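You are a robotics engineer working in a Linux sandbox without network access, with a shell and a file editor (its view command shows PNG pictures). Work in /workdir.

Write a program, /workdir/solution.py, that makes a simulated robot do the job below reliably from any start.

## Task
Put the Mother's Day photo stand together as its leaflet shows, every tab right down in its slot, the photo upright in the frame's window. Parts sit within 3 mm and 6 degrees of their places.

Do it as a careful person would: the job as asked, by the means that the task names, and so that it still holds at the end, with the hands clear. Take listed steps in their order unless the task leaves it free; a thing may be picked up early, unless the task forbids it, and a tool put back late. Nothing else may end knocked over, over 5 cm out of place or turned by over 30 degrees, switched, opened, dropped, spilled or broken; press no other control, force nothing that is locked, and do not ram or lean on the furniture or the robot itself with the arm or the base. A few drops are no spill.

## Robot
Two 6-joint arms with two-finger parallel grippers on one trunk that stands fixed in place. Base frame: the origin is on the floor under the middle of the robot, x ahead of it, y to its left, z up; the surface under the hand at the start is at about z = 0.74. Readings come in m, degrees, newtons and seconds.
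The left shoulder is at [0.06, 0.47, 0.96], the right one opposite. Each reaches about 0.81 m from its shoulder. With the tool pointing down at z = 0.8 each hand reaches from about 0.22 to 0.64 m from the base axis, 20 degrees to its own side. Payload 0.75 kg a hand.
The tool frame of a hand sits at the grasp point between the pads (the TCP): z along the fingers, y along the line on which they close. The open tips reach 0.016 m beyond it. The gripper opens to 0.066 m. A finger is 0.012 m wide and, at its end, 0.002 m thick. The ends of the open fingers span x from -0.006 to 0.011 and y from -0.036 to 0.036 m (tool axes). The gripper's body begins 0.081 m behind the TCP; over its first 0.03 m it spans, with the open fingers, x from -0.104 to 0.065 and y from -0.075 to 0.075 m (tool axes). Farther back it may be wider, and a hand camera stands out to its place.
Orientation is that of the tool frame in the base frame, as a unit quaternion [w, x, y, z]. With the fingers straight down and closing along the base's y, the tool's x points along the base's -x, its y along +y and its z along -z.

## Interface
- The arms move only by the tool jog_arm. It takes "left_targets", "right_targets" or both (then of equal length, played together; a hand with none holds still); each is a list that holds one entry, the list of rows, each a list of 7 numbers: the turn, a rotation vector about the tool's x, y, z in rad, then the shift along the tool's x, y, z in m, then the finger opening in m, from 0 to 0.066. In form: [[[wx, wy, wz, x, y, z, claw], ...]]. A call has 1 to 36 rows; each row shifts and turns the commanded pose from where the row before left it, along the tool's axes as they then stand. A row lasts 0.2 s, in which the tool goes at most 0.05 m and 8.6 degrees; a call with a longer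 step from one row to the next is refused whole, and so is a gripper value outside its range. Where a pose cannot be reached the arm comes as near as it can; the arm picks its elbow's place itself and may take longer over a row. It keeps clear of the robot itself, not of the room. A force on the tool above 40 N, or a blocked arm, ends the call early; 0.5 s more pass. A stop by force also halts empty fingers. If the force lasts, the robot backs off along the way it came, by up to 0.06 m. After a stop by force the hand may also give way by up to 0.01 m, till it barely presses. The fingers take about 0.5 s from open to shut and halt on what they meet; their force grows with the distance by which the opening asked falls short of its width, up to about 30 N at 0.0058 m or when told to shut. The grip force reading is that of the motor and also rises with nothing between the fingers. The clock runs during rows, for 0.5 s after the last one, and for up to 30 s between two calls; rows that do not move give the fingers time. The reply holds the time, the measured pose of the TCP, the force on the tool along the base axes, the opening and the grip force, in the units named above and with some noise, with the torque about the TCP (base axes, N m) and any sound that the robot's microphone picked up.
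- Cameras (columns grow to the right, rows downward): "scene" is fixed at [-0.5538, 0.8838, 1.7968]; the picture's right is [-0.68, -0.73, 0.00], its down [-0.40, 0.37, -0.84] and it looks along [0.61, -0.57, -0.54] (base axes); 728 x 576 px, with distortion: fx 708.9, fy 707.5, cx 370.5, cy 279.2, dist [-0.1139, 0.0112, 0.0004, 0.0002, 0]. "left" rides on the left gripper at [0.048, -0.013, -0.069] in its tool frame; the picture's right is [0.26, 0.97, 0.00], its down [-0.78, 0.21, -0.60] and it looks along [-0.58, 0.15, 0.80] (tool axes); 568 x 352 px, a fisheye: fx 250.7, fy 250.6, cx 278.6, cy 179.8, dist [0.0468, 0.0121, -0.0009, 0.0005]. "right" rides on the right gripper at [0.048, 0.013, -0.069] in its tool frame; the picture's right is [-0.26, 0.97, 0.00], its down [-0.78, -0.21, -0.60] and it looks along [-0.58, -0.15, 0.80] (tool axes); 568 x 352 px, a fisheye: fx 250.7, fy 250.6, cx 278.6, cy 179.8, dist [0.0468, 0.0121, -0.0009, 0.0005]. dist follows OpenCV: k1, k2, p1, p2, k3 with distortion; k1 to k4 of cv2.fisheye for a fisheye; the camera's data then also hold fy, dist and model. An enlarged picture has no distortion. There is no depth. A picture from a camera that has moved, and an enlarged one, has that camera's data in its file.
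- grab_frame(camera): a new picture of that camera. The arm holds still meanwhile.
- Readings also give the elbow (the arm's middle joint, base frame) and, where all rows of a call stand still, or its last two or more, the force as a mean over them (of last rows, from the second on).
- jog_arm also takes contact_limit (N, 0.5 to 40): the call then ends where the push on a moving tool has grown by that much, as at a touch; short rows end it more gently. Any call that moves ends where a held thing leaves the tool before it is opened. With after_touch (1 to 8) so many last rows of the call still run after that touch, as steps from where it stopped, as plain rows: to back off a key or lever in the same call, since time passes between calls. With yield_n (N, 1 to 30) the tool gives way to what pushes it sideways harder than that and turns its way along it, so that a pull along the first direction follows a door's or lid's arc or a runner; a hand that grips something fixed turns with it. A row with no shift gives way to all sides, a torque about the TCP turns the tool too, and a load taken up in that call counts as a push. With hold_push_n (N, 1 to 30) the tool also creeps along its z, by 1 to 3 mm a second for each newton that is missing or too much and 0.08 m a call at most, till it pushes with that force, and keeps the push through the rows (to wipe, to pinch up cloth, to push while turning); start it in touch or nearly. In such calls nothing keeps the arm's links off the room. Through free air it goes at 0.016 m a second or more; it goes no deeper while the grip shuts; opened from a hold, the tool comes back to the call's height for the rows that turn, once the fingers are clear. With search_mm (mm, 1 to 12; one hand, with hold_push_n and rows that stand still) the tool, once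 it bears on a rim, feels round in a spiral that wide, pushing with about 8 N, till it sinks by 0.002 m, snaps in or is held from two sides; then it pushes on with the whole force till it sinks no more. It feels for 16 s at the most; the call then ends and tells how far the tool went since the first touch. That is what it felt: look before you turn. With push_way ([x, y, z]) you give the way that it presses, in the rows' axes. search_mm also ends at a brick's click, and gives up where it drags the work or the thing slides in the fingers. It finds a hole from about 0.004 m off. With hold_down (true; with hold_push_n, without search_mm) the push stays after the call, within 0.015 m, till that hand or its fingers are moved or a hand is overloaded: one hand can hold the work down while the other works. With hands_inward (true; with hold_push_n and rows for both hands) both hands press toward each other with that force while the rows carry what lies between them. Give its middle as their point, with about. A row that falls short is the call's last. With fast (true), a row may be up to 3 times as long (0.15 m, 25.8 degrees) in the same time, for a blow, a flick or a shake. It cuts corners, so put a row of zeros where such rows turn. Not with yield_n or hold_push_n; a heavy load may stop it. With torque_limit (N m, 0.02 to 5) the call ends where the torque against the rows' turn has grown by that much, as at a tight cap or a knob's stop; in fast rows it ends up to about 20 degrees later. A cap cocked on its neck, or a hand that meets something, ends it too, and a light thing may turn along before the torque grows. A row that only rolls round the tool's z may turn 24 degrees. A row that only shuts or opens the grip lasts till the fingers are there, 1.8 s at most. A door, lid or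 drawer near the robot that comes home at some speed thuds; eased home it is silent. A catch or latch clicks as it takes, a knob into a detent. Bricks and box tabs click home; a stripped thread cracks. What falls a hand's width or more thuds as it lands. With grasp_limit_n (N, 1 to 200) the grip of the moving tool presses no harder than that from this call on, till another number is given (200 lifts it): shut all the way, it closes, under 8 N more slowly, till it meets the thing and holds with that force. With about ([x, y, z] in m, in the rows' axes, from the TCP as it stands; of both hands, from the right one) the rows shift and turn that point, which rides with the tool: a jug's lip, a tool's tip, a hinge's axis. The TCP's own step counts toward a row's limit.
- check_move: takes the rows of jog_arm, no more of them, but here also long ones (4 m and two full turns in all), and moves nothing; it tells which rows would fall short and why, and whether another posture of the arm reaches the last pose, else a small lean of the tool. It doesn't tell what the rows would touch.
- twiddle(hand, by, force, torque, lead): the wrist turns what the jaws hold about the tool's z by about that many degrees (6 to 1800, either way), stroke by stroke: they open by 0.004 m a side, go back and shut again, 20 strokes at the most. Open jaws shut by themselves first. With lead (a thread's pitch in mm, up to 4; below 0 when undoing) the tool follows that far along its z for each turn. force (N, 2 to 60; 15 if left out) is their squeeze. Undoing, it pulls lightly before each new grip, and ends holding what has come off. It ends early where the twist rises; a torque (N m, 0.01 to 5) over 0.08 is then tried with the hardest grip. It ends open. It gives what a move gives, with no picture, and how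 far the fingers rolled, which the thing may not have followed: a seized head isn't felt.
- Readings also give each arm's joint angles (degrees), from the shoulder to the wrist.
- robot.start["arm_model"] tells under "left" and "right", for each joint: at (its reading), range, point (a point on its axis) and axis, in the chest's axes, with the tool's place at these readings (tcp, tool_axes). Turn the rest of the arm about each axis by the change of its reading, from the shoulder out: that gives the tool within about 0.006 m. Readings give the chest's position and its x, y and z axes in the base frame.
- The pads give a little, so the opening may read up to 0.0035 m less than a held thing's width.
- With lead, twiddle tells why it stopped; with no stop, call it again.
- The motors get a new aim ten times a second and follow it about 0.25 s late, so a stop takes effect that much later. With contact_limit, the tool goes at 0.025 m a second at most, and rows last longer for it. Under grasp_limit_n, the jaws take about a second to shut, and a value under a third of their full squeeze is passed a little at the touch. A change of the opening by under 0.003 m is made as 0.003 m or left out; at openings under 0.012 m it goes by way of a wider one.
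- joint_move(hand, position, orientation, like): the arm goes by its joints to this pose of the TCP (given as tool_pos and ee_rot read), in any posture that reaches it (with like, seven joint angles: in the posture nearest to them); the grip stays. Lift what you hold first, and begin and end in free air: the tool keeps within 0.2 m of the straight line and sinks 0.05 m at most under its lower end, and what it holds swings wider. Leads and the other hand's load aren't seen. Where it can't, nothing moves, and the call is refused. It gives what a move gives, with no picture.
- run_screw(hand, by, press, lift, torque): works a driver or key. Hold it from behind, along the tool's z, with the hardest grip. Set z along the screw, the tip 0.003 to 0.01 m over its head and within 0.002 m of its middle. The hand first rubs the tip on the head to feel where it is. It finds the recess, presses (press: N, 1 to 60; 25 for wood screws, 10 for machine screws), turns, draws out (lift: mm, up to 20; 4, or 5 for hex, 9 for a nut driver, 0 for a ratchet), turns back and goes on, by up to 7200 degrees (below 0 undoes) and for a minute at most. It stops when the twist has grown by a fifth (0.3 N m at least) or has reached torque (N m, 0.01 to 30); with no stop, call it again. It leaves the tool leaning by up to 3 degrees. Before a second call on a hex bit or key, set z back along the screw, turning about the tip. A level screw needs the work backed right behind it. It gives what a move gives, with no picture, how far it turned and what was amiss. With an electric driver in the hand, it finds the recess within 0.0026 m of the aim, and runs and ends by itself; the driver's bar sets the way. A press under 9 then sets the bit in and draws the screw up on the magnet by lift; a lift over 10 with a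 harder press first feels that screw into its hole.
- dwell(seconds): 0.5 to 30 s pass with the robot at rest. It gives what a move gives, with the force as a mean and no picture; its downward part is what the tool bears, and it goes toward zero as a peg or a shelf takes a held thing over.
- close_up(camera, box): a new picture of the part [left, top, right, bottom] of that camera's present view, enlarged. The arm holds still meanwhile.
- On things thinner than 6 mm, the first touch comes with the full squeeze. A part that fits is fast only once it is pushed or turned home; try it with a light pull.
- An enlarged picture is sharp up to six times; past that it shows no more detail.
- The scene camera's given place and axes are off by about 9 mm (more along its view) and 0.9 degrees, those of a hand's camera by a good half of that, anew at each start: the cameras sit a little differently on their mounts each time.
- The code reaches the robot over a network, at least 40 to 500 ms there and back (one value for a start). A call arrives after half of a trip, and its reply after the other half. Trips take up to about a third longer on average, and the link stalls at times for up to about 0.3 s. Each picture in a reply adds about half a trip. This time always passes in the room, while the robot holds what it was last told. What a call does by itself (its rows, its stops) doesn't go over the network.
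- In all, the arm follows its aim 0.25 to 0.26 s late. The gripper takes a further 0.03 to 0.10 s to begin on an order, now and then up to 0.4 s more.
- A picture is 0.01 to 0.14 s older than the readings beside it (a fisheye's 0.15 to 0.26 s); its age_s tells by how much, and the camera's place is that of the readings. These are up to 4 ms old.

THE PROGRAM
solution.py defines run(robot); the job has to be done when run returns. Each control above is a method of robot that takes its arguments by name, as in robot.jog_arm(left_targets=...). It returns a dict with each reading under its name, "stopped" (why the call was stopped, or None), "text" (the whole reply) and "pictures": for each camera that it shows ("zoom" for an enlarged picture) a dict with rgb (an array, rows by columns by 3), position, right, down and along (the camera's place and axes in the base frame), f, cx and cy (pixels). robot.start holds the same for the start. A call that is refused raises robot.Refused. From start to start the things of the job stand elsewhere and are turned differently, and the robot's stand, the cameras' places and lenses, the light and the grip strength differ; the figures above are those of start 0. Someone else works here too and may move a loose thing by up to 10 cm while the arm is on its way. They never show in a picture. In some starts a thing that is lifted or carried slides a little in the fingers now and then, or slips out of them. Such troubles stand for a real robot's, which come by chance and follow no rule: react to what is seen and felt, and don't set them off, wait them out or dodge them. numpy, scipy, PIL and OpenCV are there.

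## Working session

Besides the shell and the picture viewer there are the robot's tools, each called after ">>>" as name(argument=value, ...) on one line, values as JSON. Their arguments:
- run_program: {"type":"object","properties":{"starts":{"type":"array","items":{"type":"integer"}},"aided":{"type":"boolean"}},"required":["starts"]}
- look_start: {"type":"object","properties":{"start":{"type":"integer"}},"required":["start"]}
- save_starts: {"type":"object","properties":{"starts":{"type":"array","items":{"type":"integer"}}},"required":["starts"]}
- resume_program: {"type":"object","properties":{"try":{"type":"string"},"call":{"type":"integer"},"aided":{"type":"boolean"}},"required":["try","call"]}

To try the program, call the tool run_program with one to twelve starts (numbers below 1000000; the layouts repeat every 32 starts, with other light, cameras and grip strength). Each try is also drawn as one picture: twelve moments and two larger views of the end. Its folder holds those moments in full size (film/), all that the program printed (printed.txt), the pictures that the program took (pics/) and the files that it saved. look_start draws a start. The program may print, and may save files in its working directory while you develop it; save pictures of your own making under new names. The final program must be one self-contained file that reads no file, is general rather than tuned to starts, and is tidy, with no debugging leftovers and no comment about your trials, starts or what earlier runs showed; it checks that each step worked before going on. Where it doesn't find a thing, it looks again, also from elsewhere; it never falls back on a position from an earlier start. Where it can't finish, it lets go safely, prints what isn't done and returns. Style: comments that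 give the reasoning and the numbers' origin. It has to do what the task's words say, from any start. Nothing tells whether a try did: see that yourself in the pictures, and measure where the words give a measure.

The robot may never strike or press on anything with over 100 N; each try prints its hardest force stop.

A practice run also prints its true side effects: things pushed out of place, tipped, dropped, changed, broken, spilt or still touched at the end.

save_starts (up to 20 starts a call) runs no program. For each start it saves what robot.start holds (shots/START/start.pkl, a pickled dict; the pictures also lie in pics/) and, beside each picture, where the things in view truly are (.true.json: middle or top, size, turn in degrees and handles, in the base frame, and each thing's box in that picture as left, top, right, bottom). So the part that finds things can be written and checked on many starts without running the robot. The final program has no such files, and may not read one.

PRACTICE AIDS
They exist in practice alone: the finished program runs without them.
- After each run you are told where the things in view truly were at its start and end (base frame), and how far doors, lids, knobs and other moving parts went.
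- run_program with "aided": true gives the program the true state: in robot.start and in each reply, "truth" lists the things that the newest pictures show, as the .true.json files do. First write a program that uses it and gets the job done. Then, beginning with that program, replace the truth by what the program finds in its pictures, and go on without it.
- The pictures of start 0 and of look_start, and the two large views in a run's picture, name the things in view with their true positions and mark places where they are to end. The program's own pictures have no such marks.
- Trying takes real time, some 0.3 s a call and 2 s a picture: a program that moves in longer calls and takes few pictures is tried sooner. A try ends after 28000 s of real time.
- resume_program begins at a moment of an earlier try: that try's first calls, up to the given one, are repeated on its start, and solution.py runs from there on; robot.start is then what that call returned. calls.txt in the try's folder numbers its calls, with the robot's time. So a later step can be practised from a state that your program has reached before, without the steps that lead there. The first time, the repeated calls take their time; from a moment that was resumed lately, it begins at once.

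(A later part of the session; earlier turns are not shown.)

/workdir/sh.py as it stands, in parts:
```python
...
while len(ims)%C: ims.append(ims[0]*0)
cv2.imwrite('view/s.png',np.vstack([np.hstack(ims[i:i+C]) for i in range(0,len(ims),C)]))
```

```bash
cd /workdir; cat runs/04[2-5]_*/calls.txt | cut -d' ' -f4- | sort | uniq -c | sort -rn | head; cat runs/04[2-5]_*/printed.txt | sort | uniq -c; cat > k33.py <<'E'
import glob,cv2,numpy as np,os
ims=[]
for d in ('045_start234','045_start241'):
    fs=sorted(glob.glob(f'runs/{d}/pics/*.png'),key=lambda f:int(os.path.basename(f).split('_')[0]))
    for f in [f for f in fs if 'zoom' in f][-3:]+[f for f in fs if 'zoom' not in f][-3:]:
        im=cv2.imread(f); s=min(560/im.shape[1],350/im.shape[0]); im=cv2.resize(im,None,fx=s,fy=s,interpolation=cv2.INTER_AREA)
        o=np.zeros((350,560,3),np.uint8); o[:im.shape[0],:im.shape[1]]=im[:350,:560]; cv2.putText(o,d[-3:]+' '+os.path.basename(f)[:-4],(4,16),0,.55,(0,255,255),1); ims.append(o)
cv2.imwrite('view/s.png',np.vstack([np.hstack(ims[i:i+3]) for i in range(0,len(ims),3)]))
E
python3 k33.py; for d in 042_start210 042_start219 043_start223 043_start239 044_start229; do echo $d $(ls runs/$d/pics | grep -c zoom.png); done
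```

```text
  16650 jog_arm
   5239 grab_frame
   3596 close_up
     32 The photo stand is put together.
042_start210 156
042_start219 144
043_start223 145
043_start239 139
044_start229 137
```

View /workdir/view/s.png

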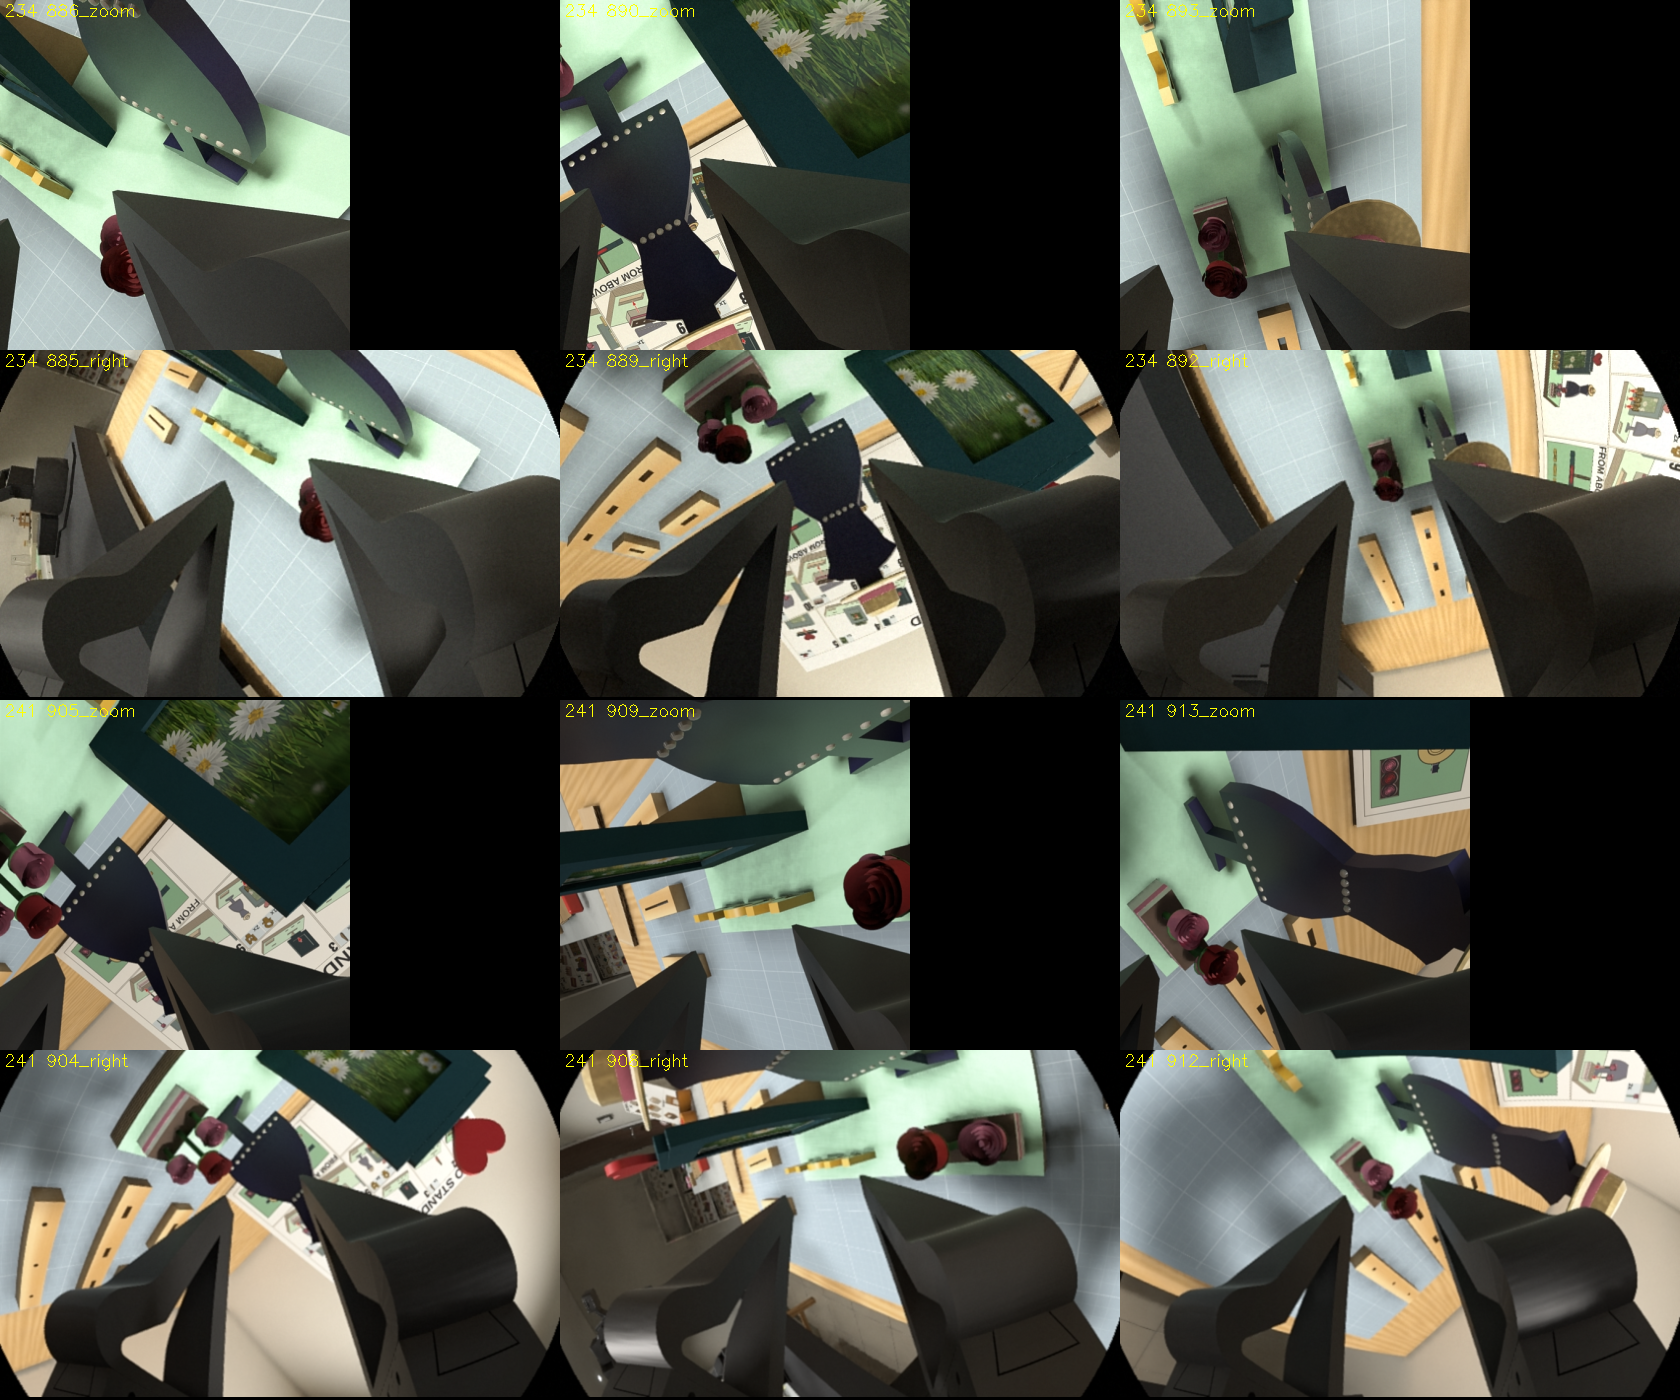

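```bash
cd /workdir && cat > k34.py <<'E'
import glob,cv2,numpy as np,os,sys
for d in sys.argv[1:]:
    ims=[]; S=128; C=14
    for f in sorted(glob.glob(f'runs/{d}/pics/*zoom.png'),key=lambda f:int(os.path.basename(f).split('_')[0])):
        o=cv2.resize(cv2.imread(f),(S,S),interpolation=cv2.INTER_AREA); cv2.putText(o,os.path.basename(f).split('_')[0],(2,11),0,.4,(0,255,255),1); ims.append(o)
    while len(ims)%C: ims.append(ims[0]*0)
    cv2.imwrite(f'view/c{d[-3:]}.png',np.vstack([np.hstack(ims[i:i+C]) for i in range(0,len(ims),C)]))
E
python3 k34.py 042_start210 042_start219; cmp solution.py final_042.py && cmp solution.py runs/045_start241/solution.py && echo same; grep -nE "start [0-9]|trial|earlier run|debug|TODO|pickle|open\(" solution.py
```

```text
same
```

View /workdir/view/c210.png

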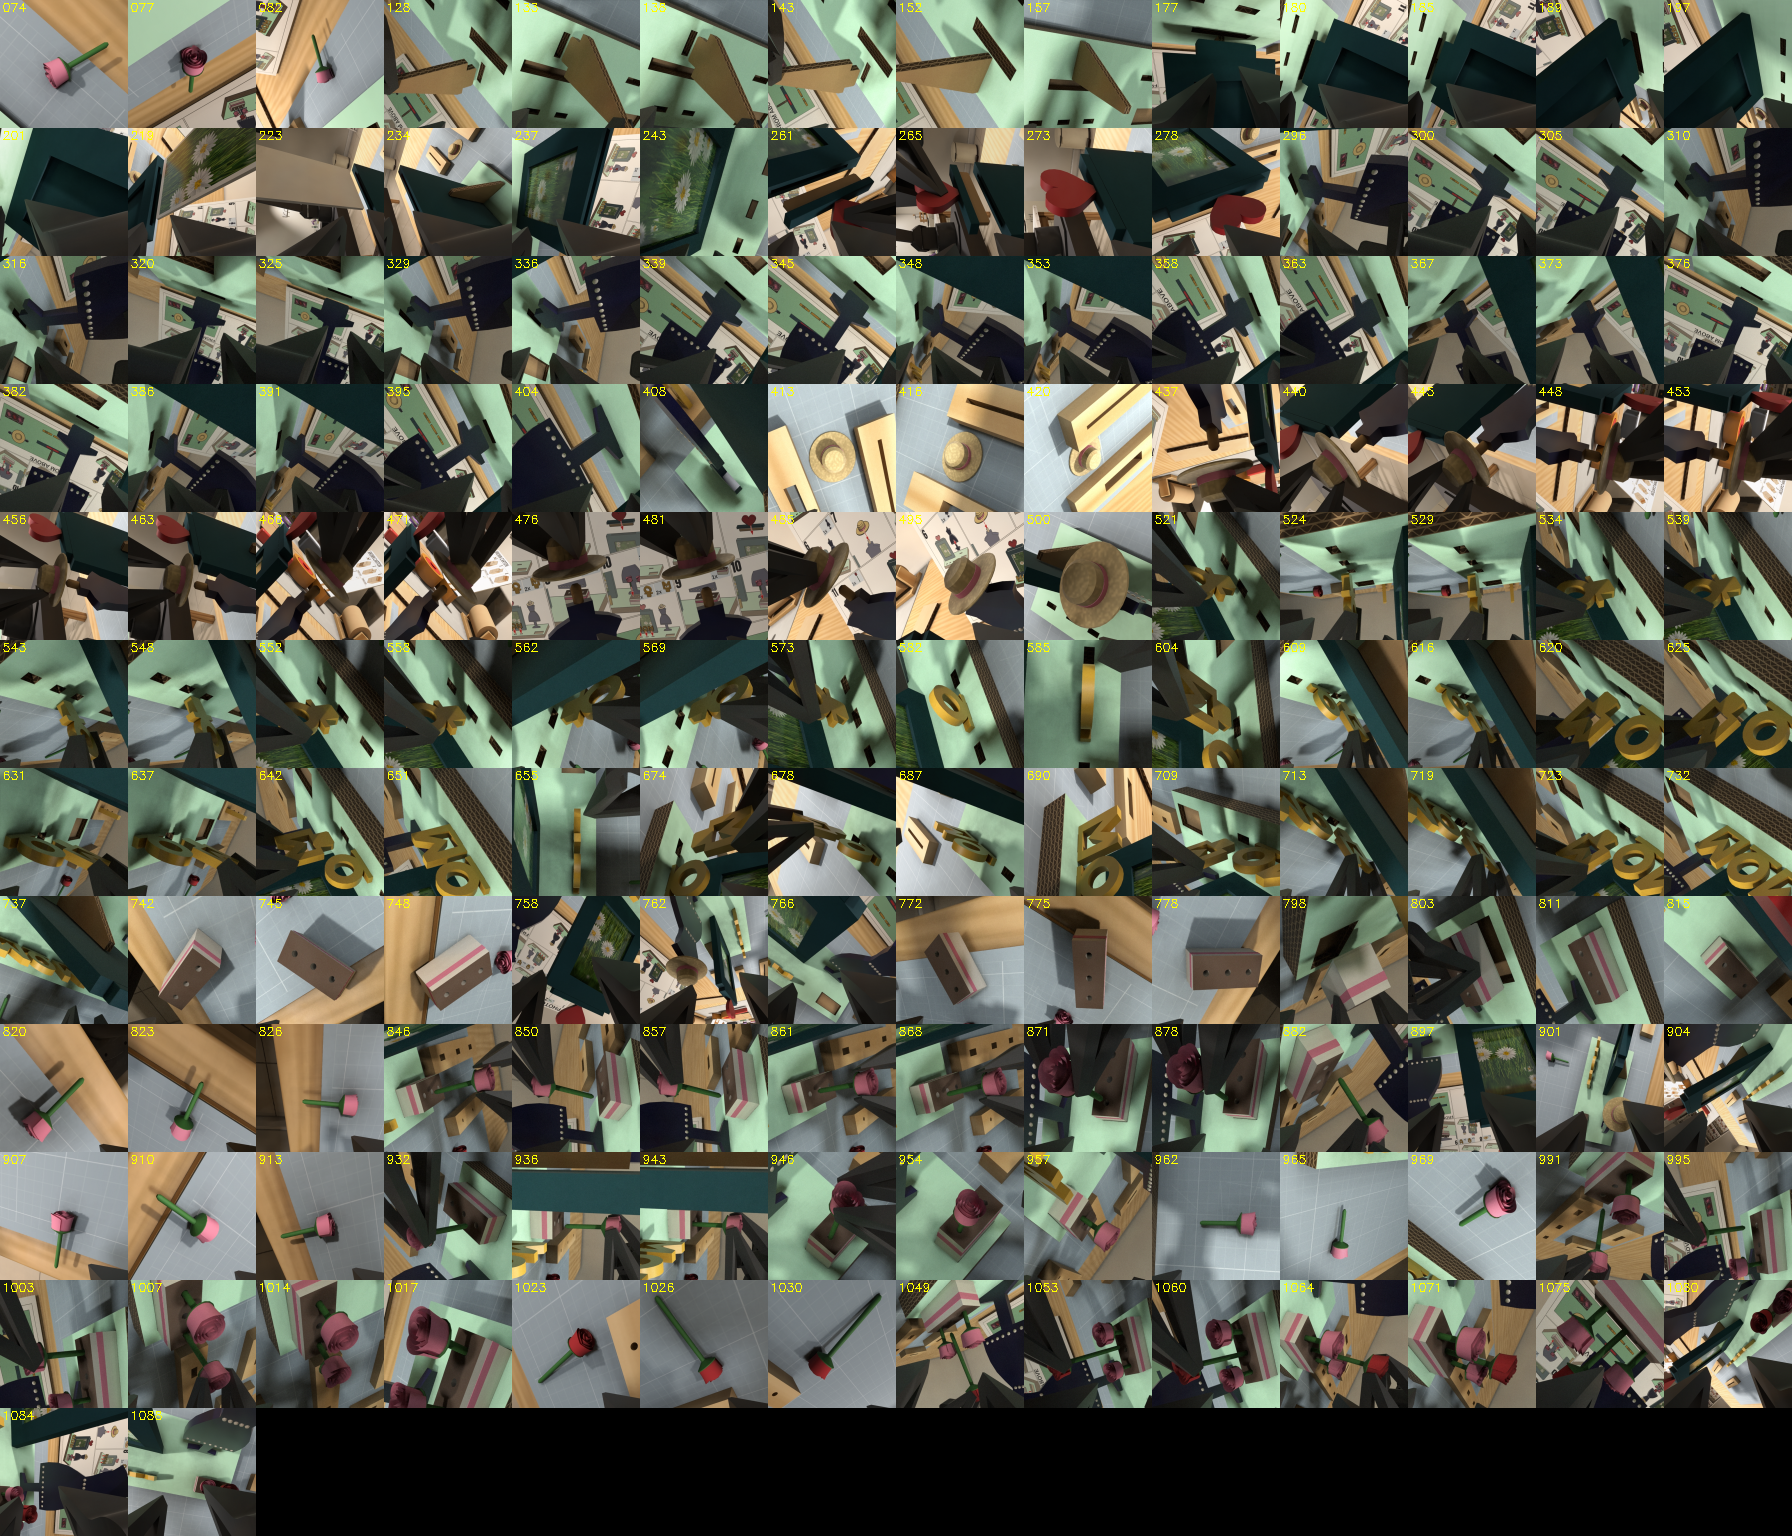

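View /workdir/view/c219.png

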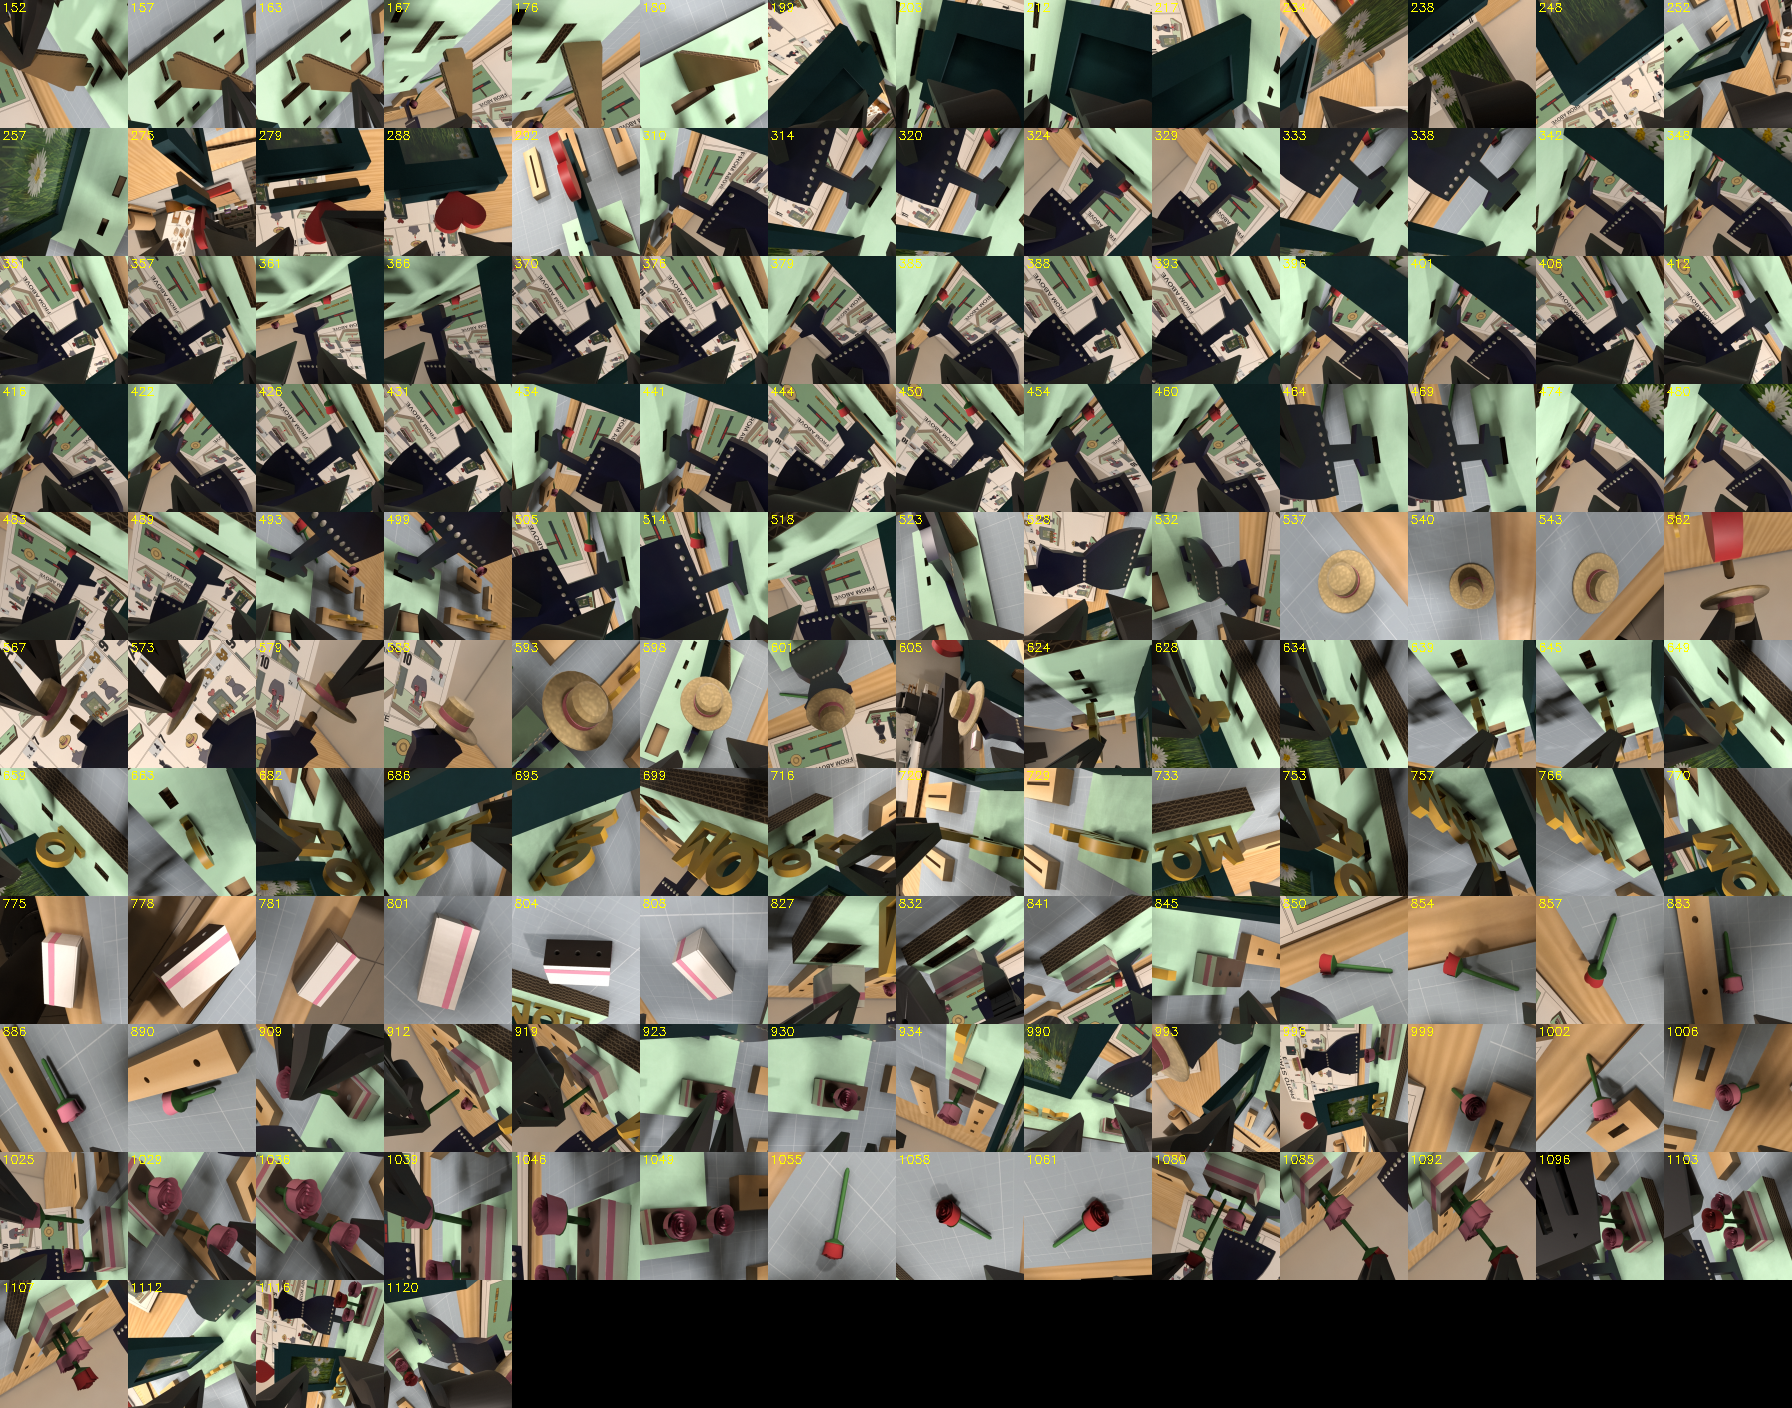

